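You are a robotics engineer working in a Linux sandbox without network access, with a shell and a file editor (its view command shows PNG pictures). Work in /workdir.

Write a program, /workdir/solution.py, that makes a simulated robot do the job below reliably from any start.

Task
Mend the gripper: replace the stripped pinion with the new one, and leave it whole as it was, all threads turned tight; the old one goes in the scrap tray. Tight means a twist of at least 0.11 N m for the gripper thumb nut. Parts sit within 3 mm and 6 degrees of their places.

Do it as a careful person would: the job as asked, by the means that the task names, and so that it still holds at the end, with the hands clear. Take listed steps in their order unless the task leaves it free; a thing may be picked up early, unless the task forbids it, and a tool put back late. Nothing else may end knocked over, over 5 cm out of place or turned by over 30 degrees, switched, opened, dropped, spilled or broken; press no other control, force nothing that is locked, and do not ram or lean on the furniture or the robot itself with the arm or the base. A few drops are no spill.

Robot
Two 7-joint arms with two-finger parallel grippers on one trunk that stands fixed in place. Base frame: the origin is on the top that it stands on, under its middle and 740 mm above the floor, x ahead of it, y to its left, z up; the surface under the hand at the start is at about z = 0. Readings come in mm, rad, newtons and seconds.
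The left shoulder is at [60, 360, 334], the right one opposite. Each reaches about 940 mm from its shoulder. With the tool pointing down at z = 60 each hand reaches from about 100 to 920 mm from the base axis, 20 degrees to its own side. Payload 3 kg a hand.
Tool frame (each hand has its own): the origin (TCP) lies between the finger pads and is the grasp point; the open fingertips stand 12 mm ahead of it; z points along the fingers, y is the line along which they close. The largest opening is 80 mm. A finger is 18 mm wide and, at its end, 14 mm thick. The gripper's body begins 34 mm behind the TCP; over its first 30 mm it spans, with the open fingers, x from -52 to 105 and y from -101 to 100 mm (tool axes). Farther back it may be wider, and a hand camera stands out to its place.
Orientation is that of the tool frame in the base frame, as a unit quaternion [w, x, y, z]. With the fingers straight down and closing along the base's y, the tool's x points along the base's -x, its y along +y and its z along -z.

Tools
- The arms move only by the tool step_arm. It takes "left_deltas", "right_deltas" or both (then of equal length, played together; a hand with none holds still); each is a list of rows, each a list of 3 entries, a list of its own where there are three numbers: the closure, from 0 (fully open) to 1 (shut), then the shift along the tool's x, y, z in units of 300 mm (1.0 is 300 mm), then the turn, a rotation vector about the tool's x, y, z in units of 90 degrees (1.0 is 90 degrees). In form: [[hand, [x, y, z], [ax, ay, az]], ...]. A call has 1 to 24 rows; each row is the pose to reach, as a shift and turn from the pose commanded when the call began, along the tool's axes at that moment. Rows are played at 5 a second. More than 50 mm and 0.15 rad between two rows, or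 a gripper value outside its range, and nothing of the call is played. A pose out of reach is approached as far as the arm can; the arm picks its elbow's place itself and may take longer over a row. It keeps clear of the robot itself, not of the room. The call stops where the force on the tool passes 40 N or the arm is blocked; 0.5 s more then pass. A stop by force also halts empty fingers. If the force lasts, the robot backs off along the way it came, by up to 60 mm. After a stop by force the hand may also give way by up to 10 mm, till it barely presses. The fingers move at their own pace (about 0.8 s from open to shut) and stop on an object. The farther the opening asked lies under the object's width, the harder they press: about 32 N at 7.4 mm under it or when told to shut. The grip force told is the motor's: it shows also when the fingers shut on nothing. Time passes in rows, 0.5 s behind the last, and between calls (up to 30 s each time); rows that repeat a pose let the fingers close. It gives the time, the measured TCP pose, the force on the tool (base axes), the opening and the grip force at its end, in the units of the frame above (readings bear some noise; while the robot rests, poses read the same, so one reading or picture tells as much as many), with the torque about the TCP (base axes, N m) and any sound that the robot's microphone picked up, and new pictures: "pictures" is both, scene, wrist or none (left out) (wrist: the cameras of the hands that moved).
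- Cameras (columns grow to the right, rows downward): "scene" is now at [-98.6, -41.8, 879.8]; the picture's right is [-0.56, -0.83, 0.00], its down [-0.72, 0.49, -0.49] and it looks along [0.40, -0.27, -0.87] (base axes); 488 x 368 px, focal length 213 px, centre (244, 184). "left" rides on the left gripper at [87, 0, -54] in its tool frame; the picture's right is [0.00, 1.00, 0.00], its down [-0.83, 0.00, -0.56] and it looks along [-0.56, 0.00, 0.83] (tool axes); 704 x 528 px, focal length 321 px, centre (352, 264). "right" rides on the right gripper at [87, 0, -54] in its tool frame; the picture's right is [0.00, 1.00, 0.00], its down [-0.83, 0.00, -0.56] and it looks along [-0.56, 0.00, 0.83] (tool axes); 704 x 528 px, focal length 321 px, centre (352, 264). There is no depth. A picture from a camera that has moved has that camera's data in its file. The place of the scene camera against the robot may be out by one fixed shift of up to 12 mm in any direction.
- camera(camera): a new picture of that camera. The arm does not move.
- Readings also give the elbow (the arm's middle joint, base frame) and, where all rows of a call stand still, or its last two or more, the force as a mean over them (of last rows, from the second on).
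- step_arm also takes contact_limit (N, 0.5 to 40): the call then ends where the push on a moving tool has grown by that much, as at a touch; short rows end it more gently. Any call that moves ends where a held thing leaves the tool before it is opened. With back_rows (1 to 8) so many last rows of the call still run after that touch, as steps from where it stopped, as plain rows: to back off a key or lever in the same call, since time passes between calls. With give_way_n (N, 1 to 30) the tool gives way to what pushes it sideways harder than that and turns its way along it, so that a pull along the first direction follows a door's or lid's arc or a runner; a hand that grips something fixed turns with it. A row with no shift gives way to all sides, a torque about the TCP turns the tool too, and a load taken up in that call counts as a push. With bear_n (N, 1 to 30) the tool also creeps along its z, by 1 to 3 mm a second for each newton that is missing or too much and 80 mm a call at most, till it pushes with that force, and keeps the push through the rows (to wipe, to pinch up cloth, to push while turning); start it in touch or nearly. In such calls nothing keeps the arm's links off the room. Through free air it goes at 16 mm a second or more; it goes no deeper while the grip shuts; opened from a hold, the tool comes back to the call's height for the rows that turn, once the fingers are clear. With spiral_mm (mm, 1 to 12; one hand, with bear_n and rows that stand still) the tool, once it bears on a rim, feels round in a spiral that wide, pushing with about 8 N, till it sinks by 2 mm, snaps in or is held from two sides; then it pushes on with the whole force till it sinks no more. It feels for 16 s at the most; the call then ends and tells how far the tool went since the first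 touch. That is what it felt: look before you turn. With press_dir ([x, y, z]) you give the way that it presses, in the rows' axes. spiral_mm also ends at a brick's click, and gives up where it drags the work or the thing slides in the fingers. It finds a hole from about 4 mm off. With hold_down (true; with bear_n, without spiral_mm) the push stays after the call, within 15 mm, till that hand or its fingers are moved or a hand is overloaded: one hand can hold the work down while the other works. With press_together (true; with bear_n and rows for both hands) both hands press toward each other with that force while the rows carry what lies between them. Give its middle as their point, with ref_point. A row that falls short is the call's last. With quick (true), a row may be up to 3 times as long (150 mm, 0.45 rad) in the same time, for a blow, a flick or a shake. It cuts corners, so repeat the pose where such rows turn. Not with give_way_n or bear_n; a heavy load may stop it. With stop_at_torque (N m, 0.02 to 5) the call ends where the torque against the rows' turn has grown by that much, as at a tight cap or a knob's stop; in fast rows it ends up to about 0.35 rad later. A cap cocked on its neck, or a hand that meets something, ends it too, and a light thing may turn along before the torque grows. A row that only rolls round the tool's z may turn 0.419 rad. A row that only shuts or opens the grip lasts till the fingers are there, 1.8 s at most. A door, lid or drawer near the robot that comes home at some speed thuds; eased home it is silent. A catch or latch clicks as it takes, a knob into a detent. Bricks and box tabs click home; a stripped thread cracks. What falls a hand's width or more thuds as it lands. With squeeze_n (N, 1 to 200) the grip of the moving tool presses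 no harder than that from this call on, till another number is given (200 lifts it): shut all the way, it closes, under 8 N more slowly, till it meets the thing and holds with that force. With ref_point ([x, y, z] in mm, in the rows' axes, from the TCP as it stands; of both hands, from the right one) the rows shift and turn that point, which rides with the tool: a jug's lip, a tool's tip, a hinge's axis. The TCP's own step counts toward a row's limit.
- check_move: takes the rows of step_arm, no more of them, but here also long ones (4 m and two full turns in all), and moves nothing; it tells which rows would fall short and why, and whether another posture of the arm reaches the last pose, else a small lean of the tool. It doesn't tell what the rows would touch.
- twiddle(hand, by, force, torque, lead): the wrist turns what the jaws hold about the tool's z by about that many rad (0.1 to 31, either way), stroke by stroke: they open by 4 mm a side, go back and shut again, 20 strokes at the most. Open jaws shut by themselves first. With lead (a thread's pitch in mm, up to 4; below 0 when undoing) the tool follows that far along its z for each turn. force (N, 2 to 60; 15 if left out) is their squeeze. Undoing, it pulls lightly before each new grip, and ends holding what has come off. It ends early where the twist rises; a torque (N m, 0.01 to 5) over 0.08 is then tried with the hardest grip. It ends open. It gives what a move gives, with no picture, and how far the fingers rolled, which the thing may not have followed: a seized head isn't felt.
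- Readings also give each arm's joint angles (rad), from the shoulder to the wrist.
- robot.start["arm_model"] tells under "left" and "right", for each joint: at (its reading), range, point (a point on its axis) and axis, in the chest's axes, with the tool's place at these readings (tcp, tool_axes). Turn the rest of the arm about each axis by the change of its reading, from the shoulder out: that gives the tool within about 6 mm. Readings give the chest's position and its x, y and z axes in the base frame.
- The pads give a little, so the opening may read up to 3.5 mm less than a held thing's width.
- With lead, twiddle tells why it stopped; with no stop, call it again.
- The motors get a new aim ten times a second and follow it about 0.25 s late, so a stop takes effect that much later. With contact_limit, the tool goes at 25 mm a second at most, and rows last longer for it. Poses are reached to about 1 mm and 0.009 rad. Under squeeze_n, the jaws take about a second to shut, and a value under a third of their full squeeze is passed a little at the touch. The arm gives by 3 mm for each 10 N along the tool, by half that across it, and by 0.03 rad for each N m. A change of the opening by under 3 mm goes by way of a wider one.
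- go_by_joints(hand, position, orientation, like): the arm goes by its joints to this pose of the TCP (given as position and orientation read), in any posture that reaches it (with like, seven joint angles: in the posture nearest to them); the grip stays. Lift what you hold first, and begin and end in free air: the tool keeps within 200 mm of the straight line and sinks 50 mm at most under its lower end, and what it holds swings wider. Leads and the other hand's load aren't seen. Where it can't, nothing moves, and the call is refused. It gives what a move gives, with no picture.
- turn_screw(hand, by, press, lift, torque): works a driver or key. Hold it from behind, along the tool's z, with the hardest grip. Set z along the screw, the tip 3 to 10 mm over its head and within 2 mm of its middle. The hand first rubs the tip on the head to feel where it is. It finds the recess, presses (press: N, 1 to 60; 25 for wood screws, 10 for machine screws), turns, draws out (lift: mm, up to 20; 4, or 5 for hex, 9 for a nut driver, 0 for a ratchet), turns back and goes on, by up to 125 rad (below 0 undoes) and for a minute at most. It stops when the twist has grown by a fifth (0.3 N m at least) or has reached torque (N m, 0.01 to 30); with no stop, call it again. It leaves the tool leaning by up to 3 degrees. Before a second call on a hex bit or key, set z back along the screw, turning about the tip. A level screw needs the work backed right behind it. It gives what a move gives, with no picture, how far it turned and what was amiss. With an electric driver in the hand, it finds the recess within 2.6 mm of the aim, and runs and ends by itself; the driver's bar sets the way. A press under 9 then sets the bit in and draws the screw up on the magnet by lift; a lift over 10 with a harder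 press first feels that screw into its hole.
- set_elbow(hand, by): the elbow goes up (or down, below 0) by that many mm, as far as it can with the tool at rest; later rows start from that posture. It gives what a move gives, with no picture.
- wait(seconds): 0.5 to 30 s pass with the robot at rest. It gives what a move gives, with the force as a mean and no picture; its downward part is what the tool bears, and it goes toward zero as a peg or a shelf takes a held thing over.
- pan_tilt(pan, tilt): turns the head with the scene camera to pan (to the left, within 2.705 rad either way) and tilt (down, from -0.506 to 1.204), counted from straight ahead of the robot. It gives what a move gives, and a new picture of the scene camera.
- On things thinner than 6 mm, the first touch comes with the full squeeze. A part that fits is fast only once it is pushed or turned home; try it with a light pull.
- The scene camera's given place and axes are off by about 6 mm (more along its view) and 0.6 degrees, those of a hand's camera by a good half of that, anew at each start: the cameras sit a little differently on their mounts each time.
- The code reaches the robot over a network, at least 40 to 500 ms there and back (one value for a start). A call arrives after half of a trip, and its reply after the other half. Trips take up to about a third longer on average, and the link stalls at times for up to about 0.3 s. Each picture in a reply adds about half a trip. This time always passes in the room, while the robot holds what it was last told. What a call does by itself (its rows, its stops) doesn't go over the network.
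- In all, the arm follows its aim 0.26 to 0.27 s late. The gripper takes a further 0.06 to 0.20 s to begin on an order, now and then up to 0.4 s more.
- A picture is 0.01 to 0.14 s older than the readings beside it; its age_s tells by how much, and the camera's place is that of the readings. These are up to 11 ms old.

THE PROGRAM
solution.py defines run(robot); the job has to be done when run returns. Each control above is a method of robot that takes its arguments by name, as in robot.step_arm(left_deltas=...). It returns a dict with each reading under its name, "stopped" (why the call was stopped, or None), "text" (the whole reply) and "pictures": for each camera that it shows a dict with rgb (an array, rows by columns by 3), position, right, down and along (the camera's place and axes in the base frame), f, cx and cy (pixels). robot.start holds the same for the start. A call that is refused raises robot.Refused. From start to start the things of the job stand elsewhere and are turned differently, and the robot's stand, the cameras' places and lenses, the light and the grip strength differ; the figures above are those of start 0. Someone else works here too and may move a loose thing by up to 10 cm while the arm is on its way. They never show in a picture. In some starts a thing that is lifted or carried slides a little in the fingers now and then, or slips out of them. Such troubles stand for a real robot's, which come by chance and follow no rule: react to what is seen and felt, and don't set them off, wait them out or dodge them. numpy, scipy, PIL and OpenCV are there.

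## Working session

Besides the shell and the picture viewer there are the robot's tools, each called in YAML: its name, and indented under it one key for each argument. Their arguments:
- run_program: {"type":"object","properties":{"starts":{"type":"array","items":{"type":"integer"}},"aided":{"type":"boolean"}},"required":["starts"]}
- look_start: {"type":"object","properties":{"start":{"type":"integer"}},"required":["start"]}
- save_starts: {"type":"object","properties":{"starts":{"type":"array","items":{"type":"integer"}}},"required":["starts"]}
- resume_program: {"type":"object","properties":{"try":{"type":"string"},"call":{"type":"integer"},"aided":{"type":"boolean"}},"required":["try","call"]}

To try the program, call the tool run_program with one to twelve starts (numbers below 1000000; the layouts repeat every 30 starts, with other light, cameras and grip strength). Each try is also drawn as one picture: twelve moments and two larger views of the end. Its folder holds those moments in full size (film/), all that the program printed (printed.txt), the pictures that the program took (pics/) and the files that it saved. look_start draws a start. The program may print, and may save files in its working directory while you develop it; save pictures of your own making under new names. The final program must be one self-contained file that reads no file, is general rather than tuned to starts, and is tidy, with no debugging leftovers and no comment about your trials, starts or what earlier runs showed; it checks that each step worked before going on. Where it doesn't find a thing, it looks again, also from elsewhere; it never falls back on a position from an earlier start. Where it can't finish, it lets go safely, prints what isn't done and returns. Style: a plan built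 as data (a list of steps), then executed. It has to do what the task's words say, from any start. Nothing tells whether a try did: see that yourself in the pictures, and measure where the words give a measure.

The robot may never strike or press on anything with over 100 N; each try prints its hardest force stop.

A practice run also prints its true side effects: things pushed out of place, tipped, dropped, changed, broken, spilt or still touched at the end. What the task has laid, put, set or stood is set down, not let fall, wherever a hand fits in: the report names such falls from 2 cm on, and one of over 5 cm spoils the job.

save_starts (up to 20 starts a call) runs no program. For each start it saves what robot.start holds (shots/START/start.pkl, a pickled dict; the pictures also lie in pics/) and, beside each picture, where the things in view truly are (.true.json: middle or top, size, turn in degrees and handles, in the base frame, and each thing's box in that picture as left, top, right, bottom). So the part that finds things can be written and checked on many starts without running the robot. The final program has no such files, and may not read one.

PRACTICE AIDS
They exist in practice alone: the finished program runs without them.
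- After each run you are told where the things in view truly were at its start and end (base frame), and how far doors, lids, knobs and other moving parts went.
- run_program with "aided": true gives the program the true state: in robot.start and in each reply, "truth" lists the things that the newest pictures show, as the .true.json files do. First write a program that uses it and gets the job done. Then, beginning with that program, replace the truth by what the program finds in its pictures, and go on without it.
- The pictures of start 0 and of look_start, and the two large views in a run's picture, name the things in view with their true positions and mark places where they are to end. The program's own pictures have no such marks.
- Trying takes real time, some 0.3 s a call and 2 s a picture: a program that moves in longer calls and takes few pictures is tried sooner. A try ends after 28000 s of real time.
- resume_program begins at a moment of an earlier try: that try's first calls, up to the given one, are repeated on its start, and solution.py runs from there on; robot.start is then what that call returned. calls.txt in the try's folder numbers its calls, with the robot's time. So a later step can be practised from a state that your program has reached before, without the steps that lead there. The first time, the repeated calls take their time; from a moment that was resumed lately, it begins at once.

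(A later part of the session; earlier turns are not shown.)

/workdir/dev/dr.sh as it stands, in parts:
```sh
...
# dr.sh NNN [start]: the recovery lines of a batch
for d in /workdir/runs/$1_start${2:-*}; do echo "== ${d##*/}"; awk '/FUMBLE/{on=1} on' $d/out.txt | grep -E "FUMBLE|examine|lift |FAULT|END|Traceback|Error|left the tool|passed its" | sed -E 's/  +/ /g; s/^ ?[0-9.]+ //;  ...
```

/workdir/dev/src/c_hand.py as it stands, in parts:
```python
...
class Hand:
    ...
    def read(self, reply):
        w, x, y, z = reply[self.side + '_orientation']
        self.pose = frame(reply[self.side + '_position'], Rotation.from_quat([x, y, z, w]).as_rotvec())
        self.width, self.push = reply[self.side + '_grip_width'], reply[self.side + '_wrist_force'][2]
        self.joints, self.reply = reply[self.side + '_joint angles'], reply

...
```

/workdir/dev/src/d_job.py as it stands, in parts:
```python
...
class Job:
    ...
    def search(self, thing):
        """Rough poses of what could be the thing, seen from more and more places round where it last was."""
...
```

run_program:
  starts: [1204,1210,1211,1212,1213,1214,1215,1216,1217,1218,1226,1227]
  aided: true

```text
start 1204: the program ran to its end; ended at 1133 s after 882 calls; force stops 0; side effects: none; picture: runs/038_start1204/film.png
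truly, at the start (base frame, mm): gripper housing middle [209.0, -229.0, 33.0], turned -95.0 degrees; gripper jaw middle [200.0, -242.0, 65.0], turned -95.0 degrees; gripper jaw middle [218.0, -216.0, 65.0], turned 85.0 degrees; pinion middle [258.0, -16.0, 12.0], turned 122.0 degrees; bearing bridge middle [209.0, -229.0, 51.0], turned -95.0 degrees; grip scrap tray top [286.0, -404.0, 4.0], turned -62.0 degrees; gripper leaflet middle [527.0, -102.0, 133.0], turned -88.0 degrees; scrap tray middle [286.0, -404.0, 12.0], turned -62.0 degrees; pinion board middle [321.0, 88.0, 7.0], turned -82.0 degrees
truly, at the end (base frame, mm): gripper housing middle [208.0, -242.0, 33.0], turned -88.0 degrees; gripper jaw middle [201.0, -256.0, 65.0], turned -88.0 degrees; gripper jaw middle [215.0, -229.0, 65.0], turned 92.0 degrees; pinion middle [208.0, -242.0, 48.0], turned 60.0 degrees; bearing bridge middle [208.0, -242.0, 51.0], turned 92.0 degrees; gripper thumb nut middle [168.0, -244.0, 69.0], turned 65.0 degrees; gripper thumb nut middle [370.0, -121.0, 8.0], turned -137.0 degrees; stripped pinion middle [278.0, -395.0, 16.0], turned -93.0 degrees; grip scrap tray top [286.0, -404.0, 4.0], turned -62.0 degrees; gripper leaflet middle [527.0, -102.0, 133.0], turned -88.0 degrees; scrap tray middle [286.0, -404.0, 12.0], turned -62.0 degrees
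Could not take off the second thumb nut: the second thumb nut slipped out of the fingers
Could not put on the bearing bridge: the hand cannot reach into the housing
Could not put on the bearing bridge: the hand cannot reach into the housing
Could not free the hand: the bearing bridge slipped out of the fingers
Could not screw on the first thumb nut: a pose was out of reach
Could not screw on the first thumb nut: a pose was out of reach
Could not screw on the first thumb nut: a pose was out of reach
Could not screw on the first thumb nut: there is no room to turn the first thumb nut
Could not screw on the first thumb nut: the hand cannot reach into the housing
Could not screw on the first thumb nut: there is no room to turn the first thumb nut
Could not screw on the first thumb nut: the hand cannot reach into the housing
Not done: screw on the first thumb nut; screw on the second thumb nut; tighten the first thumb nut; tighten the second thumb nut; leave the jaws as they were; check the mended gripper; take the hands away

start 1210: the program ran to its end; ended at 1276 s after 891 calls; force stops 0; side effects: none; picture: runs/038_start1210/film.png
truly, at the start (base frame, mm): gripper housing middle [329.0, 56.0, 33.0], turned -73.0 degrees; gripper jaw middle [325.0, 41.0, 65.0], turned -73.0 degrees; gripper jaw middle [333.0, 71.0, 65.0], turned 107.0 degrees; pinion middle [197.0, 106.0, 12.0], turned -105.0 degrees; bearing bridge middle [329.0, 56.0, 51.0], turned -73.0 degrees; gripper thumb nut middle [367.0, 68.0, 63.0], turned -73.0 degrees; grip scrap tray top [292.0, -160.0, 4.0], turned -57.0 degrees; gripper leaflet middle [547.0, 37.0, 133.0], turned -86.0 degrees; scrap tray middle [292.0, -160.0, 12.0], turned -57.0 degrees; pinion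 board middle [296.0, 337.0, 7.0], turned -79.0 degrees
truly, at the end (base frame, mm): gripper housing middle [342.0, 55.0, 33.0], turned -74.0 degrees; gripper jaw middle [338.0, 39.0, 65.0], turned -74.0 degrees; gripper jaw middle [346.0, 70.0, 65.0], turned 106.0 degrees; pinion middle [341.0, 55.0, 48.0], turned -15.0 degrees; bearing bridge middle [342.0, 55.0, 51.0], turned -74.0 degrees; gripper thumb nut middle [303.0, 43.0, 63.0], turned 117.0 degrees; gripper thumb nut middle [380.0, 66.0, 63.0], turned 75.0 degrees; stripped pinion middle [302.0, -175.0, 16.0], turned -60.0 degrees; grip scrap tray top [292.0, -160.0, 4.0], turned -57.0 degrees
The gripper is mended, and the stripped pinion is in the scrap tray.

start 1211: the program ran to its end; ended at 1428 s after 1137 calls; force stops 0; side effects: none; picture: runs/038_start1211/film.png
truly, at the start (base frame, mm): gripper housing middle [322.0, -161.0, 33.0], turned -144.0 degrees; gripper jaw middle [307.0, -162.0, 65.0], turned -144.0 degrees; gripper jaw middle [338.0, -159.0, 65.0], turned 36.0 degrees; pinion middle [261.0, 44.0, 17.0], turned -114.0 degrees; bearing bridge middle [322.0, -161.0, 51.0], turned -144.0 degrees; grip scrap tray top [323.0, -404.0, 4.0], turned -61.0 degrees; gripper leaflet middle [550.0, -230.0, 133.0], turned -90.0 degrees; scrap tray middle [323.0, -404.0, 12.0], turned -61.0 degrees; pinion board middle [306.0, 85.0, 7.0], turned -74.0 degrees
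truly, at the end (base frame, mm): gripper housing middle [324.0, -162.0, 33.0], turned -144.0 degrees; gripper jaw middle [307.0, -165.0, 65.0], turned -144.0 degrees; gripper jaw middle [345.0, -161.0, 67.0], turned 36.0 degrees; pinion middle [325.0, -162.0, 48.0], turned -132.0 degrees; bearing bridge middle [324.0, -162.0, 51.0], turned -144.0 degrees; gripper thumb nut middle [301.0, -130.0, 63.0], turned 85.0 degrees; gripper thumb nut middle [348.0, -194.0, 63.0], turned -3.0 degrees; stripped pinion middle [317.0, -387.0, 16.0], turned -150.0 degrees; grip scrap tray top [323.0, -404.0, 4.0], turned -61.0 degrees
Could not take off the bearing bridge: the bearing bridge slipped out of the fingers
Could not put the stripped pinion in the scrap tray: the fingers met something on their way down
Could not put the stripped pinion in the scrap tray: the fingers met something on their way down
Could not put on the bearing bridge: the bearing bridge slipped out of the fingers
Could not leave the jaws as they were: the fingers met something on their way down
Could not leave the jaws as they were: the fingers met something on their way down
Could not leave the jaws as they were: the fingers met something on their way down
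Could not leave the jaws as they were: the fingers met something on their way down
Could not leave the jaws as they were: the fingers met something on their way down
Could not leave the jaws as they were: the fingers met something on their way down
Could not leave the jaws as they were: the fingers met something on their way down
Not done: leave the jaws as they were; check the mended gripper; take the hands away

start 1212: the program ran to its end; ended at 1786 s after 1039 calls; force stops 0; side effects: none; picture: runs/038_start1212/film.png
truly, at the start (base frame, mm): gripper housing middle [305.0, -65.0, 33.0], turned -104.0 degrees; gripper jaw middle [294.0, -76.0, 65.0], turned -104.0 degrees; gripper jaw middle [316.0, -54.0, 65.0], turned 76.0 degrees; pinion middle [105.0, -154.0, 12.0], turned -27.0 degrees; bearing bridge middle [305.0, -65.0, 51.0], turned -104.0 degrees; gripper thumb nut middle [344.0, -75.0, 63.0], turned -104.0 degrees; grip scrap tray top [265.0, -397.0, 4.0], turned -103.0 degrees; gripper leaflet middle [503.0, -140.0, 133.0], turned -92.0 degrees; scrap tray middle [265.0, -397.0, 12.0], turned -103.0 degrees; pinion board middle [302.0, 141.0, 7.0], turned -108.0 degrees
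truly, at the end (base frame, mm): gripper housing middle [301.0, -83.0, 33.0], turned -100.0 degrees; gripper jaw middle [291.0, -95.0, 65.0], turned -100.0 degrees; gripper jaw middle [312.0, -69.0, 65.0], turned 80.0 degrees; pinion middle [105.0, -154.0, 12.0], turned -27.0 degrees; bearing bridge middle [355.0, -121.0, 4.0], turned -29.0 degrees; gripper thumb nut middle [160.0, -30.0, 8.0], turned 43.0 degrees; stripped pinion middle [301.0, -83.0, 48.0], turned -96.0 degrees; grip scrap tray top [265.0, -397.0, 4.0], turned -103.0 degrees; pinion board middle [302.0, 141.0, 7.0], turned -108.0 degrees
Could not take off the bearing bridge: the bearing bridge slipped out of the fingers
Could not take off the bearing bridge: the bearing bridge cannot be picked up
Could not take off the bearing bridge: the bearing bridge cannot be picked up
Could not take off the bearing bridge: the bearing bridge cannot be picked up
Could not take off the bearing bridge: the bearing bridge cannot be picked up
Could not take off the bearing bridge: the arm finds no way up
Could not free the hand: the arm finds no way up
Could not free the hand: the arm finds no way up
Could not free the hand: the arm finds no way up
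Could not take off the bearing bridge: the arm finds no way up
Could not free the hand: the arm finds no way up
Could not free the hand: the arm finds no way up
Could not free the hand: the arm finds no way up
Not done: take off the bearing bridge; put the stripped pinion in the scrap tray; put in the new pinion; put on the bearing bridge; screw on the first thumb nut; screw on the second thumb nut; tighten the first thumb nut; tighten the second thumb nut; leave the jaws as they were; check the mended gripper; take the hands away

start 1213: the program ran to its end; ended at 1158 s after 865 calls; force stops 0; side effects: none; picture: runs/038_start1213/film.png
truly, at the start (base frame, mm): gripper housing middle [123.0, 126.0, 33.0], turned -146.0 degrees; gripper jaw middle [107.0, 125.0, 65.0], turned -146.0 degrees; gripper jaw middle [139.0, 127.0, 65.0], turned 34.0 degrees; pinion middle [414.0, 248.0, 12.0], turned 130.0 degrees; bearing bridge middle [123.0, 126.0, 51.0], turned -146.0 degrees; gripper thumb nut middle [101.0, 159.0, 63.0], turned -146.0 degrees; gripper thumb nut middle [145.0, 93.0, 63.0], turned -146.0 degrees; grip scrap tray top [362.0, 102.0, 4.0], turned -78.0 degrees; pinion board middle [362.0, 426.0, 7.0], turned -59.0 degrees; gripper leaflet middle [591.0, 205.0, 133.0], turned -95.0 degrees; scrap tray middle [362.0, 102.0, 12.0], turned -78.0 degrees
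truly, at the end (base frame, mm): gripper housing middle [132.0, 118.0, 33.0], turned -146.0 degrees; gripper jaw middle [115.0, 116.0, 65.0], turned -147.0 degrees; gripper jaw middle [147.0, 118.0, 65.0], turned 33.0 degrees; pinion middle [131.0, 118.0, 48.0], turned 94.0 degrees; bearing bridge middle [132.0, 117.0, 51.0], turned -146.0 degrees; gripper thumb nut middle [109.0, 151.0, 63.0], turned -44.0 degrees; gripper thumb nut middle [154.0, 84.0, 63.0], turned -139.0 degrees; stripped pinion middle [363.0, 104.0, 16.0], turned -140.0 degrees; grip scrap tray top [362.0, 102.0, 4.0], turned -78.0 degrees
The gripper is mended, and the stripped pinion is in the scrap tray.

start 1214: the program ran to its end; ended at 1838 s after 1481 calls; force stops 0; side effects: none; picture: runs/038_start1214/film.png
truly, at the start (base frame, mm): gripper housing middle [405.0, -162.0, 33.0], turned -96.0 degrees; gripper jaw middle [396.0, -174.0, 65.0], turned -96.0 degrees; gripper jaw middle [414.0, -149.0, 65.0], turned 84.0 degrees; pinion middle [405.0, 135.0, 20.0], turned -91.0 degrees; bearing bridge middle [405.0, -162.0, 51.0], turned -96.0 degrees; gripper thumb nut middle [365.0, -157.0, 63.0], turned -96.0 degrees; gripper thumb nut middle [445.0, -166.0, 63.0], turned -96.0 degrees; stripped pinion middle [405.0, -162.0, 48.0], turned -96.0 degrees; grip scrap tray top [387.0, -382.0, 4.0], turned -114.0 degrees; gripper leaflet middle [576.0, -206.0, 133.0], turned -90.0 degrees; pinion board middle [371.0, 130.0, 7.0], turned -96.0 degrees; scrap tray middle [387.0, -382.0, 12.0], turned -114.0 degrees
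truly, at the end (base frame, mm): gripper housing middle [403.0, -164.0, 33.0], turned -98.0 degrees; gripper jaw middle [393.0, -177.0, 65.0], turned -97.0 degrees; gripper jaw middle [413.0, -153.0, 65.0], turned 82.0 degrees; pinion middle [403.0, -165.0, 48.0], turned 170.0 degrees; bearing bridge middle [403.0, -164.0, 51.0], turned -98.0 degrees; gripper thumb nut middle [363.0, -159.0, 63.0], turned 99.0 degrees; gripper thumb nut middle [443.0, -170.0, 63.0], turned 45.0 degrees; stripped pinion middle [388.0, -382.0, 16.0], turned -58.0 degrees; grip scrap tray top [387.0, -383.0, 4.0], turned -114.0 degrees; gripper leaflet middle [576.0, -206.0, 133.0], turned -90.0 degrees; scrap tray middle [387.0, -383.0, 12.0], turned -114.0 degrees
Could not put in the new pinion: the jaws do not come to their places
The gripper is mended, and the stripped pinion is in the scrap tray.

start 1215: the program ran to its end; ended at 1085 s after 860 calls; force stops 0; side effects: none; picture: runs/038_start1215/film.png
truly, at the start (base frame, mm): gripper housing middle [309.0, -292.0, 33.0], turned -127.0 degrees; gripper jaw middle [295.0, -298.0, 65.0], turned -127.0 degrees; gripper jaw middle [324.0, -286.0, 65.0], turned 53.0 degrees; pinion middle [417.0, -92.0, 12.0], turned -154.0 degrees; bearing bridge middle [309.0, -292.0, 51.0], turned -127.0 degrees; gripper thumb nut middle [341.0, -316.0, 63.0], turned -127.0 degrees; stripped pinion middle [309.0, -292.0, 48.0], turned -127.0 degrees; grip scrap tray top [400.0, -499.0, 4.0], turned -110.0 degrees; gripper leaflet middle [573.0, -166.0, 133.0], turned -93.0 degrees; scrap tray middle [400.0, -499.0, 12.0], turned -110.0 degrees; pinion board middle [353.0, 36.0, 7.0], turned -89.0 degrees
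truly, at the end (base frame, mm): gripper housing middle [309.0, -298.0, 33.0], turned -127.0 degrees; gripper jaw middle [296.0, -304.0, 65.0], turned -129.0 degrees; gripper jaw middle [324.0, -293.0, 65.0], turned 53.0 degrees; pinion middle [309.0, -298.0, 48.0], turned -131.0 degrees; bearing bridge middle [309.0, -298.0, 51.0], turned -127.0 degrees; gripper thumb nut middle [278.0, -274.0, 63.0], turned 44.0 degrees; gripper thumb nut middle [341.0, -322.0, 63.0], turned 47.0 degrees; stripped pinion middle [402.0, -481.0, 16.0], turned 159.0 degrees; grip scrap tray top [400.0, -499.0, 4.0], turned -110.0 degrees
The gripper is mended, and the stripped pinion is in the scrap tray.

start 1216: the program ran to its end; ended at 1199 s after 869 calls; force stops 0; side effects: none; picture: runs/038_start1216/film.png
truly, at the start (base frame, mm): gripper housing middle [350.0, 34.0, 33.0], turned -74.0 degrees; gripper jaw middle [346.0, 19.0, 65.0], turned -74.0 degrees; gripper jaw middle [354.0, 49.0, 65.0], turned 106.0 degrees; pinion middle [404.0, 271.0, 17.0], turned 130.0 degrees; bearing bridge middle [350.0, 34.0, 51.0], turned -74.0 degrees; grip scrap tray top [292.0, -209.0, 4.0], turned -83.0 degrees; gripper leaflet middle [612.0, -17.0, 133.0], turned -88.0 degrees; pinion board middle [348.0, 290.0, 7.0], turned -90.0 degrees
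truly, at the end (base frame, mm): gripper housing middle [354.0, 30.0, 33.0], turned -70.0 degrees; gripper jaw middle [351.0, 15.0, 65.0], turned -70.0 degrees; gripper jaw middle [357.0, 45.0, 65.0], turned 109.0 degrees; pinion middle [354.0, 30.0, 48.0], turned -164.0 degrees; bearing bridge middle [354.0, 30.0, 51.0], turned -70.0 degrees; gripper thumb nut middle [316.0, 16.0, 63.0], turned 132.0 degrees; gripper thumb nut middle [391.0, 43.0, 63.0], turned 69.0 degrees; stripped pinion middle [291.0, -191.0, 16.0], turned -55.0 degrees; grip scrap tray top [292.0, -209.0, 4.0], turned -83.0 degrees; scrap tray middle [292.0, -209.0, 12.0], turned -83.0 degrees
Could not put the stripped pinion in the scrap tray: a pose was out of reach
The gripper is mended, and the stripped pinion is in the scrap tray.

start 1217: the program ran to its end; ended at 1140 s after 932 calls; force stops 0; side effects: none; picture: runs/038_start1217/film.png
truly, at the start (base frame, mm): gripper housing middle [211.0, -191.0, 33.0], turned -95.0 degrees; gripper jaw middle [202.0, -204.0, 65.0], turned -95.0 degrees; gripper jaw middle [220.0, -178.0, 65.0], turned 85.0 degrees; pinion middle [321.0, -89.0, 12.0], turned -143.0 degrees; bearing bridge middle [211.0, -191.0, 51.0], turned -95.0 degrees; gripper thumb nut middle [171.0, -188.0, 63.0], turned -95.0 degrees; gripper thumb nut middle [251.0, -195.0, 63.0], turned -95.0 degrees; grip scrap tray top [294.0, -393.0, 4.0], turned -112.0 degrees; gripper leaflet middle [521.0, -269.0, 133.0], turned -86.0 degrees; pinion board middle [271.0, 128.0, 7.0], turned -108.0 degrees; scrap tray middle [294.0, -393.0, 12.0], turned -112.0 degrees
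truly, at the end (base frame, mm): gripper housing middle [214.0, -193.0, 33.0], turned -91.0 degrees; gripper jaw middle [206.0, -206.0, 65.0], turned -91.0 degrees; gripper jaw middle [222.0, -179.0, 65.0], turned 88.0 degrees; pinion middle [214.0, -193.0, 48.0], turned -152.0 degrees; bearing bridge middle [215.0, -193.0, 51.0], turned -91.0 degrees; gripper thumb nut middle [174.0, -192.0, 63.0], turned -85.0 degrees; gripper thumb nut middle [254.0, -194.0, 63.0], turned 86.0 degrees; stripped pinion middle [301.0, -380.0, 16.0], turned -85.0 degrees; grip scrap tray top [294.0, -393.0, 4.0], turned -112.0 degrees
Could not take off the first thumb nut: the first thumb nut slipped out of the fingers
The gripper is mended, and the stripped pinion is in the scrap tray.

start 1218: the program ran to its end; ended at 1472 s after 894 calls; force stops 0; side effects: none; picture: runs/038_start1218/film.png
truly, at the start (base frame, mm): gripper housing middle [319.0, -122.0, 33.0], turned -80.0 degrees; gripper jaw middle [314.0, -136.0, 65.0], turned -80.0 degrees; gripper jaw middle [325.0, -107.0, 65.0], turned 100.0 degrees; pinion middle [301.0, 60.0, 12.0], turned 66.0 degrees; bearing bridge middle [319.0, -122.0, 51.0], turned -80.0 degrees; gripper thumb nut middle [280.0, -128.0, 63.0], turned -80.0 degrees; gripper thumb nut middle [359.0, -115.0, 63.0], turned -80.0 degrees; stripped pinion middle [319.0, -122.0, 48.0], turned -80.0 degrees; grip scrap tray top [384.0, -459.0, 4.0], turned -52.0 degrees; gripper leaflet middle [607.0, -173.0, 133.0], turned -88.0 degrees; scrap tray middle [384.0, -459.0, 12.0], turned -52.0 degrees; pinion board middle [404.0, 69.0, 7.0], turned -117.0 degrees
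truly, at the end (base frame, mm): gripper housing middle [326.0, -126.0, 33.0], turned -83.0 degrees; gripper jaw middle [320.0, -140.0, 65.0], turned -84.0 degrees; gripper jaw middle [332.0, -111.0, 65.0], turned 97.0 degrees; pinion middle [326.0, -126.0, 48.0], turned 66.0 degrees; bearing bridge middle [326.0, -126.0, 51.0], turned -83.0 degrees; gripper thumb nut middle [286.0, -131.0, 63.0], turned 109.0 degrees; gripper thumb nut middle [365.0, -121.0, 63.0], turned 106.0 degrees; stripped pinion middle [373.0, -442.0, 16.0], turned -172.0 degrees; grip scrap tray top [384.0, -459.0, 4.0], turned -52.0 degrees
Could not take off the bearing bridge: the bearing bridge slipped out of the fingers
The gripper is mended, and the stripped pinion is in the scrap tray.

start 1226: the program ran to its end; ended at 1354 s after 1166 calls; force stops 0; side effects: none; picture: runs/038_start1226/film.png
truly, at the start (base frame, mm): gripper housing middle [170.0, -170.0, 33.0], turned -60.0 degrees; gripper jaw middle [170.0, -185.0, 65.0], turned -60.0 degrees; gripper jaw middle [170.0, -154.0, 65.0], turned 120.0 degrees; pinion middle [342.0, -193.0, 12.0], turned 100.0 degrees; bearing bridge middle [170.0, -170.0, 51.0], turned -60.0 degrees; gripper thumb nut middle [136.0, -190.0, 63.0], turned -60.0 degrees; gripper thumb nut middle [205.0, -150.0, 63.0], turned -60.0 degrees; grip scrap tray top [375.0, -451.0, 4.0], turned -71.0 degrees; scrap tray middle [375.0, -451.0, 12.0], turned -71.0 degrees; gripper leaflet middle [604.0, -185.0, 133.0], turned -99.0 degrees; pinion board middle [353.0, 35.0, 7.0], turned -96.0 degrees
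truly, at the end (base frame, mm): gripper housing middle [177.0, -183.0, 33.0], turned -47.0 degrees; gripper jaw middle [178.0, -197.0, 65.0], turned -47.0 degrees; gripper jaw middle [173.0, -168.0, 65.0], turned 133.0 degrees; pinion middle [176.0, -183.0, 48.0], turned 68.0 degrees; bearing bridge middle [176.0, -183.0, 51.0], turned -47.0 degrees; gripper thumb nut middle [147.0, -210.0, 63.0], turned -12.0 degrees; gripper thumb nut middle [206.0, -156.0, 63.0], turned 82.0 degrees; stripped pinion middle [367.0, -433.0, 16.0], turned -161.0 degrees; grip scrap tray top [375.0, -451.0, 4.0], turned -71.0 degrees
Could not leave the jaws as they were: a pose was out of reach
Could not leave the jaws as they were: a pose was out of reach
Could not leave the jaws as they were: a pose was out of reach
Could not leave the jaws as they were: a pose was out of reach
Could not leave the jaws as they were: a pose was out of reach
Could not leave the jaws as they were: a pose was out of reach
Could not leave the jaws as they were: a pose was out of reach
Not done: leave the jaws as they were; check the mended gripper; take the hands away

start 1227: the program ran to its end; ended at 1075 s after 832 calls; force stops 0; side effects: none; picture: runs/038_start1227/film.png
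truly, at the start (base frame, mm): gripper housing middle [360.0, -152.0, 33.0], turned -124.0 degrees; gripper jaw middle [346.0, -159.0, 65.0], turned -124.0 degrees; gripper jaw middle [375.0, -146.0, 65.0], turned 56.0 degrees; pinion middle [330.0, 140.0, 20.0], turned -109.0 degrees; bearing bridge middle [360.0, -152.0, 51.0], turned -124.0 degrees; gripper thumb nut middle [327.0, -130.0, 63.0], turned -124.0 degrees; gripper thumb nut middle [394.0, -175.0, 63.0], turned -124.0 degrees; stripped pinion middle [360.0, -152.0, 48.0], turned -124.0 degrees; grip scrap tray top [344.0, -410.0, 4.0], turned -76.0 degrees; gripper leaflet middle [595.0, -76.0, 133.0], turned -88.0 degrees; scrap tray middle [344.0, -410.0, 12.0], turned -76.0 degrees; pinion board middle [345.0, 110.0, 7.0], turned -87.0 degrees
truly, at the end (base frame, mm): gripper housing middle [361.0, -154.0, 33.0], turned -119.0 degrees; gripper jaw middle [348.0, -161.0, 65.0], turned -120.0 degrees; gripper jaw middle [374.0, -146.0, 65.0], turned 60.0 degrees; pinion middle [361.0, -153.0, 48.0], turned -153.0 degrees; bearing bridge middle [360.0, -154.0, 51.0], turned -119.0 degrees; gripper thumb nut middle [326.0, -134.0, 63.0], turned 15.0 degrees; gripper thumb nut middle [395.0, -173.0, 63.0], turned 48.0 degrees; stripped pinion middle [341.0, -395.0, 16.0], turned -106.0 degrees; grip scrap tray top [344.0, -410.0, 4.0], turned -76.0 degrees
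The gripper is mended, and the stripped pinion is in the scrap tray.
```

```bash
cd /workdir/runs; for s in 1204 1211 1212 1217 1218; do echo == $s; grep -v "   x " 038_start$s/out.txt | grep -B4 -A4 -E "FAULT.*slipped" | sed -E 's/  +/ /g; s/(first|second) thumb //g; s/bearing //g' | cut -c1-175; done
```

```text
== 1204
 480.0 c371 lift nut (248.7 -240.4 64.4 y79.7 t0) -> None w22.4 hold[ 0. 0. 18.] inhand0 lean0
 480.0 c371 put_down 
 487.8 c376 check_hold . -> None q0.77 #18 hold[-0.1 -0. 17.6] err[ 0.1 -0.1 0. ] y0 T0
 490.1 c377 ! {'contact_limit': 4} row 6 (left hand): the held thing left the tool; th [370.0, -120.1, 29.2] yaw -0.01 F [1.3, -0.8, -0.3] w 14.9
 490.1 c377 FAULT take off the nut the nut slipped out of the fingers [1.506, 0.675, -0.469, 2.077, 0.602, 0.522, 0.585]
 490.1 c377 recover 
 492.7 c380 retreat 
 498.2 c383 joints [0.997, -0.75, -0.806, 2.4, -0.527, 1.349, 0.473] [0.0, -0.489, 0.0, 2.438, 0.0, 1.189, -0.002] 
 498.2 c383 STEP take off the nut [0.0, -0.489, 0.0]
--
 764.9 c586 FAULT put on the bridge the hand cannot reach into the housing [0.899, 0.126, 0.161, 2.965, -0.41, 0.049, -1.662]
 764.9 c586 recover 
 764.9 c586 put_down 
 768.1 c589 ! {} row 1 (left hand): the held thing left the tool; th [177.6, 75.5, 51.9] yaw -3.13 F [-1.3, -0.1, 0.2] w 18.2
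 768.1 c589 FAULT free the hand the bridge slipped out of the fingers [0.902, 0.126, 0.157, 2.965, -0.412, 0.047, -1.66]
 768.1 c589 recover 
 770.5 c592 retreat 
 776.1 c595 joints [-0.291, -0.506, 0.253, 2.436, 0.134, 1.199, -0.115] [-0.002, -0.49, 0.002, 2.438, 0.003, 1.19, -0.002] 
 776.1 c595 STEP put on the bridge [-0.002, -0.49, 0.002]
== 1211
 434.0 c319 track gripper housing . -> True q0.60 #25 (317.1 -165.6 0.0 y40.7 t0) err[ 0.1 0.4 -0. ] y1 T0 jaws[-12.3, 13.0]
 446.5 c329 lift bridge (317.1 -165.6 47.0 y130.7 t0) -> None w26.7 hold[26.8 0. 15.5] inhand0 lean0
 446.5 c329 put_down 
 449.1 c332 ! {} row 8 (left hand): the held thing left the tool; th [385.8, -111.9, 135.7] yaw -0.84 F [0.7, 0.4, 0.1] w 18.6
 449.1 c332 FAULT take off the bridge the bridge slipped out of the fingers [1.485, 0.419, -0.52, 2.124, 0.332, 0.677, -0.099]
 449.1 c332 recover 
 450.1 c333 retreat 
 454.9 c336 joints [0.897, -0.684, -0.742, 2.41, -0.454, 1.307, 0.408] [0.005, -0.489, -0.003, 2.436, -0.007, 1.194, 0.0] 
 454.9 c336 STEP take off the bridge [0.005, -0.489, -0.003]
--
 710.5 c514 track bridge . -> True q0.87 #55 (429.5 105.4 0.0 y112.9 t0) err[-0.5 0.4 -0.1] y-0 T0 
 724.9 c528 lift bridge (429.5 105.4 0.0 y112.9 t0) -> None w28.1 hold[26.9 0. 15.2] inhand0 lean0
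 724.9 c528 put_in bridge
 726.1 c531 ! {} row 1 (left hand): the held thing left the tool; th [439.6, 80.3, 50.8] yaw -1.17 F [-0.5, -1.0, 0.6] w 18.8
 726.1 c531 FAULT put on the bridge the bridge slipped out of the fingers [0.129, 0.414, 0.426, 2.45, -0.501, 0.351, -0.175]
 726.1 c531 recover 
 728.4 c534 retreat 
 731.5 c537 joints [-0.34, -0.513, 0.297, 2.433, 0.155, 1.203, -0.131] [0.0, -0.49, 0.0, 2.438, -0.002, 1.192, 0.003] 
 731.5 c537 STEP put on the bridge [0.0, -0.49, 0.0]
== 1212
 489.6 c350 track gripper housing . -> True q0.60 #21 (304.2 -69.2 0.0 y80.7 t0) err[ 0.2 0.8 -0. ] y1 T0 jaws[-13.3, 12.6]
 507.0 c364 lift bridge (304.2 -69.2 47.0 y170.7 t0) -> None w26.8 hold[27.2 0. 15.5] inhand0 lean0
 507.0 c364 put_down 
 510.5 c367 ! {} row 11 (left hand): the held thing left the tool; t [370.4, -26.6, 180.8] yaw -0.27 F [-0.2, -0.2, -0.2] w 18.8
 510.5 c367 FAULT take off the bridge the bridge slipped out of the fingers [1.85, 0.14, -0.946, 2.405, 0.187, 0.658, 0.489]
 510.5 c367 recover 
 512.0 c368 retreat 
 516.4 c371 joints [1.075, -0.815, -0.86, 2.396, -0.593, 1.389, 0.529] [0.002, -0.49, -0.002, 2.438, 0.002, 1.192, -0.002] 
 516.4 c371 STEP take off the bridge [0.002, -0.49, -0.002]
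== 1217
 231.9 c176 is_free -> True depth 7
 234.1 c178 lift nut (171.2 -188.6 65.6 y85.1 t0) -> None w22.9 hold[ 0. 0. 18.] inhand0 lean0
 234.1 c178 put_down 
 238.4 c181 ! {} row 13 (left hand): the held thing left the tool; t [237.0, -44.5, 57.2] yaw -1.57 F [0.3, -0.2, -0.5] w 14.0 heard: thud
 238.4 c181 FAULT take off the nut the nut slipped out of the fingers [1.339, 0.302, -0.15, 2.569, 0.157, 0.281, -0.527]
 238.4 c181 recover 
 241.3 c184 retreat 
 245.8 c187 joints [0.623, -0.565, -0.529, 2.421, -0.291, 1.239, 0.257] [0.003, -0.489, -0.003, 2.436, -0.002, 1.194, 0.003] 
 245.8 c187 STEP take off the nut [0.003, -0.489, -0.003]
== 1218
 494.4 c290 track gripper housing . -> True q0.54 #21 (321.1 -124.1 0.0 y99.5 t0) err[ 0.1 -0.1 -0. ] y-0 T0 jaws[-12.7, 11.9]
 516.1 c305 lift bridge (321.1 -124.1 47.0 y-170.5 t0) -> None w26.7 hold[26.7 -0. 15.9] inhand0 lean0
 516.1 c305 put_down 
 523.3 c308 ! {} row 24 (left hand): the held thing left the tool; t [396.2, 210.1, 54.3] yaw 0.00 F [-0.1, 0.7, -0.2] w 18.0
 523.3 c308 FAULT take off the bridge the bridge slipped out of the fingers [1.323, 0.295, -0.71, 2.74, 0.833, 0.257, -0.182]
 523.3 c308 recover 
 526.5 c311 retreat 
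 531.2 c314 joints [0.979, -0.754, -0.801, 2.41, -0.532, 1.344, 0.463] [0.005, -0.487, -0.002, 2.435, -0.005, 1.194, 0.003] 
 531.2 c314 STEP take off the bridge [0.005, -0.487, -0.002]
```

```bash
cd /workdir/dev; python3 sm.py 038; grep -h check_hold ../runs/038_*/out.txt | awk '{print $6,$7,$8,$9,$10,$11,$12,$13,$14,$15,$16}' | awk '{q=substr($2,2)+0} 1' | grep -E "err\[[^]]* -?[3-9]\.[0-9]? *\]" | head -20
```

```text
start1204 L J[-0. -0.1] [toftn 1.4] -6 [tostn] DROP DROP F! JOINTS +12 J[-0.1 -0.4] JOINTS J[-0.2 -0.2] e J[-0.2 -0.4] F! JOINTS F! DROP DROP F! JOINTS rub:pobb@61.8 F! JOINTS F! JOINTS rub:softn@82.2 F! JOINTS F! JOINTS JOINTS F! JOINTS JOINTS F! JOINTS JOINTS F! JOINTS 1132.1s  (-13.1 0.3 0.0 y6.7 t0)
start1210 R J[ 0.3 -0.1] [toftn] e +11 [tostn] +14 J[ 0.7 -0.9] shift -21 J[ 0.2 -0.9] J[-0.1 -0.9] rub:pinp@62.1 J[-2.3 -2.2] e e [softn] [sostn 2.4] -3 [tftn] [tstn 2.4] J[-1.4 -3.3] shift J[-1.4 0.1] shift J[0.6 0.1] JOINTS 1274.1s  (-5.4 -11.4 0.0 y-0.5 t0)
start1211 L J[-0.3 0.1] [toftn] +3 [tostn] +9 J[-0.3 -0.1] shift +3 -11 J[-1. -0.6] DROP DROP F! JOINTS F! JOINTS F! JOINTS e JOINTS J[ 0.1 -0. ] J[ 0. -0.1] DROP DROP F! JOINTS [softn] [sostn] -4 [tftn] +5 [tstn] J[3.4 4.6] shift J[3.4 2.3] shift F! JOINTS J[3.4 2.2] shift F! JOINTS J[3.4 2.3] shift F! JOINTS J[3.4 2.2] shift F! JOINTS J[3.4 2.2] shift F! JOINTS J[3.4 2.2] shift F! JOINTS J[3.4 2.2] shift F! JOINTS 1425.9s  (0.6 -2.4 0.0 y-0.2 t0)
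start1212 L J[ 0.2 -0.1] [toftn] [tostn 1.4] +4 J[-0.3 -0.2] DROP DROP F! JOINTS JOINTS JOINTS J[-0.2 -0.1] shift J[11.6 9.5] F! JOINTS JOINTS JOINTS JOINTS J[11.7 9.5] shift e J[7.3 9.6] shift J[ 2. -0.4] F! JOINTS JOINTS JOINTS J[ 2.1 -0.5] shift e J[12.5 11.3] F! JOINTS JOINTS JOINTS JOINTS J[12.7 11.3] shift J[ 7.2 11. ] shift J[ 2.2 -0.4] F! JOINTS JOINTS F! F! F! F! F! F! F! F! 1785.6s  (-18.1 -0.8 0.0 y4.7 t0)
start1213 R J[-0.5 0.4] [toftn] [toftn 2.1] halt +3 [tostn] e J[-0.5 -1. ] J[-0.2 -0.9] shift J[-0.2 0.6] rub:pinp@62.6 J[2.4 2.6] [softn] -6 rub:sostn@79.8 [sostn] -3 [tftn] [tstn] J[3. 1.6] shift +9 J[1.1 1.5] shift J[-0.6 1.5] JOINTS 1156.4s  (2.5 -11.3 0.0 y-0.3 t0)
start1214 L J[-0.2 0. ] [toftn] [tostn 0.6] J[ 0.2 -0.9] J[-11.3 -0.8] shift J[11.6 -0.8] shift J[-11.8 -0.9] shift J[11.4 -0.9] shift J[-12.5 -0.7] F! JOINTS JOINTS J[-0.9 -1.2] rub:pinp@62.0 J[-1.6 -1.9] rub:pobb@62.1 [softn] e e [sostn 0.6] e -5 e [tftn] e -3 e [tstn 0.6] JOINTS -3 J[-1. -2.2] shift +6 J[-0.9 -1.4] shift J[-1. -0.4] JOINTS 1836.5s  (-3.9 1.3 0.0 y-1.0 t0)
start1215 L J[-0.3 -0. ] [toftn] [tostn] +8 J[ 0.1 -0.7] JOINTS JOINTS J[-0. -0.6] rub:pinp@62.3 J[-1.2 -0.8] [softn] -8 [sostn] -9 [tftn] [tstn] J[-1.8 -0.5] shift e +11 J[-1.2 -0.3] JOINTS 1081.5s  (-4.3 -3.4 0.0 y-0.4 t0)
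start1216 R J[ 0.1 -0. ] [toftn] e +6 [tostn] +7 J[-0.1 0.2] shift -10 J[-0.2 0.4] F! JOINTS J[-0.1 -0.3] rub:pinp@62.0 J[-0.8 -0.9] rub:pobb@62.5 rub:softn@76.9 [softn] rub:sostn@75.8 [sostn] [tftn] [tstn] J[-1.3 -1.4] shift J[-0.4 -1.4] shift J[-0.7 -0.3] JOINTS 1194.9s  (-5.1 -2.6 0.0 y3.5 t0)
start1217 L J[ 0.1 -0.1] [toftn 2.4] DROP DROP F! JOINTS -3 [tostn] +6 J[-0.5 -1.7] e e J[-0.6 -1.3] J[-0.6 -1.4] [softn 1.8] rub:sostn@76.7 [sostn] [tftn 2.4] [tstn] J[-1.3 -2.6] shift J[-1.3 -0.2] shift J[ 0. -0.1] JOINTS 1138.7s  (-1.3 -3.6 0.0 y3.7 t0)
start1218 L J[ 0.1 -0.4] [toftn] [tostn] J[-1.2 -0.6] DROP DROP F! JOINTS JOINTS JOINTS J[-1.2 -0.6] shift J[ 0. -0.6] rub:pinp@62.6 J[-1.2 -1.1] [softn] e -4 [sostn] [tftn] [tstn] J[-1.3 -1.1] shift J[ 0.4 -0.9] JOINTS 1469.8s  (-5.7 -5.3 0.0 y-3.0 t0)
start1226 L J[-0.1 -0.3] [toftn 1.8] [tostn] +10 J[-0.1 -1. ] JOINTS JOINTS J[-0. -1.] rub:pinp@61.9 J[-1.4 -1.1] e rub:pobb@62.2 [softn 1.4] rub:sostn@76.2 [sostn] +4 [tftn 1.4] [tstn] J[-0.8 -1.6] shift F! JOINTS J[-0.8 -2.1] shift F! JOINTS J[-0.7 -2.1] shift F! JOINTS J[-0.8 -2.1] shift F! JOINTS J[-0.8 -2.3] shift F! JOINTS J[-0.7 -2.2] shift F! JOINTS J[-0.7 -2.2] shift F! JOINTS 1352.9s  (-14.2 1.2 0.0 y13.2 t0)
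start1227 L J[ 0.1 -0.1] [toftn] [tostn] +6 J[-0.7 -0.2] J[-0.6 -0.1] rub:pinp@63.7 J[-1. -1.3] [softn] rub:sostn@76.8 [sostn] -4 [tftn] [tstn] J[-3. -1.] shift J[-0.2 -1.2] JOINTS 1074.2s  (-0.8 -0.8 0.0 y4.6 t0)
```

```bash
cd /workdir/runs; python3 - <<'E'
import re,glob
for d in sorted(glob.glob('03[18]_start*')+glob.glob('02[89]_start*')+glob.glob('030_start*')):
    try: L=open(d+'/out.txt').read().split('\n')
    except: continue
    out=[]; h0=None
    for l in L:
        m=re.search(r' lift (.*?) \(.*hold\[(.*?)\]',l)
        if m: name=m[1].split()[-1][:3]; h0=[float(x) for x in m[2].split()]
        m=re.search(r'check_hold.*hold\[(.*?)\] err\[(.*?)\] y\S+ T(\d+)',l)
        if m and h0:
            h=[float(x) for x in m[1].split()]; e=[float(x) for x in m[2].split()]
            dz=h[2]+e[2]-h0[2]
            if abs(dz)>1.8 or 3<int(m[3])<170: out.append('%s dz%.1f T%s'%(name,dz,m[3]))
        if 'FAULT' in l and 'slipped' in l: out.append('SLIP-'+name)
    if out: print(d,out)
E
```

```text
029_start60 ['SLIP-nut', 'SLIP-bri']
029_start63 ['SLIP-nut']
029_start68 ['SLIP-bri']
029_start73 ['nut dz-7.4 T0']
029_start82 ['pin dz-0.1 T23']
029_start86 ['SLIP-nut']
030_start0 ['nut dz0.8 T160', 'nut dz0.5 T90']
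030_start10 ['nut dz1.8 T0']
030_start2 ['nut dz0.2 T90']
030_start8 ['nut dz0.9 T132', 'nut dz1.9 T132', 'nut dz1.6 T133', 'nut dz1.7 T133', 'nut dz1.7 T133', 'nut dz0.2 T121', 'nut dz0.1 T128', 'nut dz0.4 T90', 'nut dz0.8 T90', 'nut dz0.3 T90']
038_start1204 ['SLIP-nut', 'SLIP-bri']
038_start1211 ['SLIP-bri', 'SLIP-bri']
038_start1212 ['SLIP-bri']
038_start1213 ['nut dz-6.0 T0', 'nut dz3.1 T0', 'nut dz2.3 T1']
038_start1217 ['SLIP-nut', 'nut dz2.2 T0']
038_start1218 ['SLIP-bri']
```

```bash
cd /workdir/runs; sed -n '/c5[2-9][0-9] /,$p' 038_start1204/out.txt | grep -v "track gripper" | sed -E 's/  +/ /g; s/(first|second) thumb //g; s/bearing //g' | awk '/   x | x /{n++; if(n>2) next} !/ x /{n=0} 1' | cut -c1-185 | head -120
```

```text
 691.5 c520 elbow [0.492, 0.728, 0.918] [0.937, 0.513, 0.414] 
 694.0 c521 share . (207.8 -242.1 36.0 y91.2 t0) -> 0.77 
 696.6 c525 jaw_places -> [-0.2 -0.4] 
 696.6 c525 STEP put on the bridge [0.937, 0.513, 0.414]
 696.6 c525 install bridge
 696.6 c525 fetch bridge
 696.6 c525 pick_up bridge
 701.8 c529 track bridge . -> True q0.60 #39 (205.0 75.0 0.0 y179.8 t0) err[-1. -0. -0.2] y-0 T0 
 716.9 c543 lift bridge (205.0 75.0 0.0 y179.8 t0) -> None w27.0 hold[26.6 0. 15.9] inhand0 lean0
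 716.9 c543 put_in bridge
 716.9 c544 x : row 20 (row 20: the arm would meet the robot's body; short by 14.0 mm and 0.0 rad; no clear posture reaches the last pose 
 716.9 c545 x : row 13 (row 13: the arm would meet the robot's body; short by 7.0 mm and 0.0 rad; no clear posture reaches the last pose f
 716.9 c549 FAULT put on the bridge the hand cannot reach into the housing [0.684, 0.143, 0.33, 2.941, -0.588, 0.08, -1.55]
 716.9 c549 recover 
 716.9 c549 put_down 
 721.2 c553 check_hold . -> None q0.37 #40 hold[28. 0. 15.8] err[ 0.1 -0.5 -0.4] y-1 T0
 725.2 c555 ! {'contact_limit': 2.5} row 7 (left hand): the force on the tool changed by [178.6, 76.5, 15.9] yaw -3.14 F [-1.1, -0.4, 0.7] w 26.7
 728.0 c557 let_go -> None 
 728.0 c557 retreat 
 733.6 c560 joints [-0.52, -0.553, 0.447, 2.433, 0.25, 1.227, -0.218] [0.0, -0.49, 0.0, 2.438, 0.002, 1.192, -0.003] 
 733.6 c560 STEP put on the bridge [0.0, -0.49, 0.0]
 733.6 c560 install bridge
 733.6 c560 find bridge
 748.7 c569 examine bridge [206.5 76.6 -0.1] -> True q0.65 #43 (206.2 76.3 0.0 y-179.4 t0) err[ 0.2 -0.7 -0.2] y-0 T0 rel[319. -8. 4.] 
 748.7 c569 fetch bridge
 748.7 c569 pick_up bridge
 756.0 c573 track bridge . -> True q0.61 #44 (205.5 76.7 0.0 y-179.3 t0) err[-0.5 -0.3 -0.1] y-0 T0 
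 764.9 c580 lift bridge (205.5 76.7 0.0 y-179.3 t0) -> None w28.3 hold[27.4 -0. 15.8] inhand0 lean0
 764.9 c580 put_in bridge
 764.9 c581 x : row 20 (row 20: the arm would meet the robot's body; short by 19.0 mm and 0.0 rad; no clear posture reaches the last pose 
 764.9 c582 x : row 13 (row 13: the arm would meet the robot's body; short by 11.0 mm and 0.0 rad; no clear posture reaches the last pose 
 764.9 c586 FAULT put on the bridge the hand cannot reach into the housing [0.899, 0.126, 0.161, 2.965, -0.41, 0.049, -1.662]
 764.9 c586 recover 
 764.9 c586 put_down 
 768.1 c589 ! {} row 1 (left hand): the held thing left the tool; th [177.6, 75.5, 51.9] yaw -3.13 F [-1.3, -0.1, 0.2] w 18.2
 768.1 c589 FAULT free the hand the bridge slipped out of the fingers [0.902, 0.126, 0.157, 2.965, -0.412, 0.047, -1.66]
 768.1 c589 recover 
 770.5 c592 retreat 
 776.1 c595 joints [-0.291, -0.506, 0.253, 2.436, 0.134, 1.199, -0.115] [-0.002, -0.49, 0.002, 2.438, 0.003, 1.19, -0.002] 
 776.1 c595 STEP put on the bridge [-0.002, -0.49, 0.002]
 776.1 c595 install bridge
 776.1 c595 find bridge
 791.1 c604 examine bridge [177.6 75.5 0. ] -> True q0.69 #47 (201.5 74.9 0.0 y-177.4 t0) err[ 0.5 -0.1 -0.1] y1 T0 rel[317. -3. 4.] 
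 791.1 c604 fetch bridge
 791.1 c604 pick_up bridge
 799.0 c608 track bridge . -> True q0.60 #48 (200.9 74.9 0.0 y-177.4 t0) err[-0.1 -0.1 -0.2] y1 T0 
 806.8 c614 lift bridge (200.9 74.9 0.0 y-177.4 t0) -> None w26.8 hold[26.9 0. 15.2] inhand0 lean0
 806.8 c614 put_in bridge
 806.8 c615 x : row 20 (row 20: the arm would meet the robot's body; short by 17.0 mm and 0.0 rad; no clear posture reaches the last pose 
 806.8 c616 x : row 13 (row 13: the arm would meet the robot's body; short by 10.0 mm and 0.0 rad; no clear posture reaches the last pose 
 817.1 c622 check_hold . -> None q0.62 #49 hold[26.3 0. 15. ] err[ 1.2 0.3 -0.4] y-0 T0
 824.3 c629 ! {'contact_limit': 3} row 4 (left hand): the force on the tool changed by [234.6, -241.2, 81.1] yaw 0.03 F [0.5, -0.2, -0.4] w 26.8
 829.8 c630 ! {'bear_n': 4} [235.1, -241.6, 61.8] yaw 0.03 F [0.4, 0.9, 3.0] w 26.8
 833.1 c632 let_go -> None 
 835.8 c636 share . (208.0 -242.2 47.0 y-177.8 t0) -> 0.81 
 835.8 c636 STEP screw on the nut [1.047, 0.499, 0.293]
 835.8 c636 run_down nut
 835.8 c636 install nut
 835.8 c636 fetch nut
 835.8 c636 pick_up nut
 842.3 c640 track nut . -> True q0.89 #51 (294.9 -105.3 0.0 y80.8 t0) err[-0.1 -0.3 -0.1] y0 T0 
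 854.3 c651 lift nut (294.9 -105.3 0.0 y80.8 t0) -> None w23.2 hold[-0.4 0. 15.8] inhand0 lean0
 854.3 c651 put_in nut
 858.8 c654 ! {} [167.4, -244.1, 106.5] yaw -2.06 F [0.6, 0.0, -0.6] w 23.2
 858.8 c654 FAULT screw on the nut a pose was out of reach [0.84, 0.607, 0.578, 1.953, -0.49, 0.726, -0.346]
 858.8 c654 recover 
 858.8 c654 put_down 
 864.0 c658 check_hold . -> None q0.70 #52 hold[-0.3 0. 15.8] err[-0.5 -0.4 0.6] y0 T0
 868.0 c660 ! {'contact_limit': 2.5} row 6 (left hand): the force on the tool changed by [294.4, -104.2, 15.8] yaw -1.96 F [-0.5, 1.3, 0.8] w 23.2
 870.8 c662 let_go -> None 
 871.6 c663 track nut . -> True q0.98 #53 (294.6 -104.5 0.0 y112.5 t0) err[-0.4 -0.5 -0. ] y0 T0 
 871.6 c663 retreat 
 876.6 c666 joints [-0.192, -0.497, 0.162, 2.443, 0.089, 1.19, -0.08] [-0.023, -0.489, 0.017, 2.435, 0.01, 1.196, -0.012] 
 876.6 c666 STEP screw on the nut [-0.023, -0.489, 0.017]
 876.6 c666 run_down nut
 876.6 c666 install nut
 876.6 c666 fetch nut
 876.6 c666 pick_up nut
 884.3 c670 track nut . -> True q0.99 #54 (294.6 -104.6 0.0 y112.5 t0) err[-0.4 -0.6 -0. ] y0 T0 
 893.8 c678 lift nut (294.6 -104.6 0.0 y112.5 t0) -> None w23.1 hold[-0. -0. 15.3] inhand0 lean0
 893.8 c678 put_in nut
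 898.2 c681 ! {} [167.9, -243.5, 106.1] yaw -2.06 F [-0.2, -0.2, 0.4] w 23.1
 898.2 c681 FAULT screw on the nut a pose was out of reach [0.888, 0.588, 0.524, 1.962, -0.443, 0.705, -0.375]
 898.2 c681 recover 
 898.2 c681 put_down 
 903.5 c685 check_hold . -> None q0.69 #55 hold[ 0.2 -0. 15.2] err[-0.2 -0.9 -0.4] y0 T0
 907.4 c687 ! {'contact_limit': 2.5} row 6 (left hand): the force on the tool changed by [295.0, -104.2, 15.0] yaw -1.97 F [0.4, 0.6, -0.1] w 23.1
 910.4 c689 let_go -> None 
 911.3 c690 track nut . -> True q0.97 #56 (294.6 -104.6 0.0 y97.4 t0) err[-0.4 -0.6 -0. ] y0 T0 
 911.3 c690 retreat 
 916.4 c693 joints [-0.103, -0.494, 0.091, 2.435, 0.045, 1.203, -0.035] [-0.005, -0.487, 0.005, 2.435, 0.0, 1.197, 0.002] 
 916.4 c693 STEP screw on the nut [-0.005, -0.487, 0.005]
 916.4 c693 run_down nut
 916.4 c693 install nut
 916.4 c693 fetch nut
 916.4 c693 pick_up nut
 923.9 c697 track nut . -> True q0.97 #57 (294.4 -104.5 0.0 y97.4 t0) err[-0.6 -0.5 -0. ] y0 T0 
 932.8 c704 lift nut (294.4 -104.5 0.0 y97.4 t0) -> None w22.6 hold[ 0.2 0. 16.2] inhand0 lean0
 932.8 c704 put_in nut
 938.3 c708 check_hold . -> None q0.84 #58 hold[ 0. 0. 16.8] err[-0.7 -0.5 -0. ] y0 T0
 945.9 c715 ! {'contact_limit': 3} row 6 (left hand): the force on the tool changed by [168.1, -242.6, 82.7] yaw -2.05 F [0.5, 0.4, -0.4] w 22.5
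 946.7 c716 ! {'bear_n': 4} [168.0, -243.0, 82.2] yaw -2.05 F [0.2, -1.3, 1.8] w 22.5
 946.7 c716 FAULT screw on the nut a pose was out of reach [0.956, 0.62, 0.445, 1.958, -0.424, 0.654, -0.384]
 946.7 c716 recover 
 948.0 c718 put_down 
 953.2 c722 check_hold . -> None q0.62 #59 hold[ 0. -0. 16.2] err[-0.3 -0.7 0.4] y0 T0
 957.1 c724 ! {'contact_limit': 2.5} row 6 (left hand): the force on the tool changed by [296.4, -106.2, 16.3] yaw -1.96 F [-0.2, -0.5, 0.7] w 22.5
 959.9 c726 let_go -> None 
 960.9 c727 track nut . -> True q0.98 #60 (296.2 -106.1 0.0 y97.6 t0) err[-0.8 -0.1 -0. ] y0 T0 
 960.9 c727 retreat 
 966.6 c730 joints [-0.07, -0.482, 0.058, 2.44, 0.033, 1.183, -0.035] [0.002, -0.485, -0.002, 2.435, 0.003, 1.19, -0.005] 
 966.6 c730 STEP screw on the nut [0.002, -0.485, -0.002]
 966.6 c730 run_down nut
 966.6 c730 install nut
 966.6 c730 fetch nut
 966.6 c730 pick_up nut
 974.0 c734 track nut . -> True q0.99 #61 (296.2 -106.2 0.0 y97.6 t0) err[-0.8 -0.2 -0. ] y0 T0 
 989.8 c748 lift nut (296.2 -106.2 0.0 y97.6 t0) -> None w23.2 hold[ 0.4 0. 16.6] inhand0 lean0
 989.8 c748 put_in nut
 989.8 c749 x : row 15, 16 (row 15: the arm would meet the robot's body; short by 10.0 mm and 0.0 rad; no clear posture reaches the last p
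```

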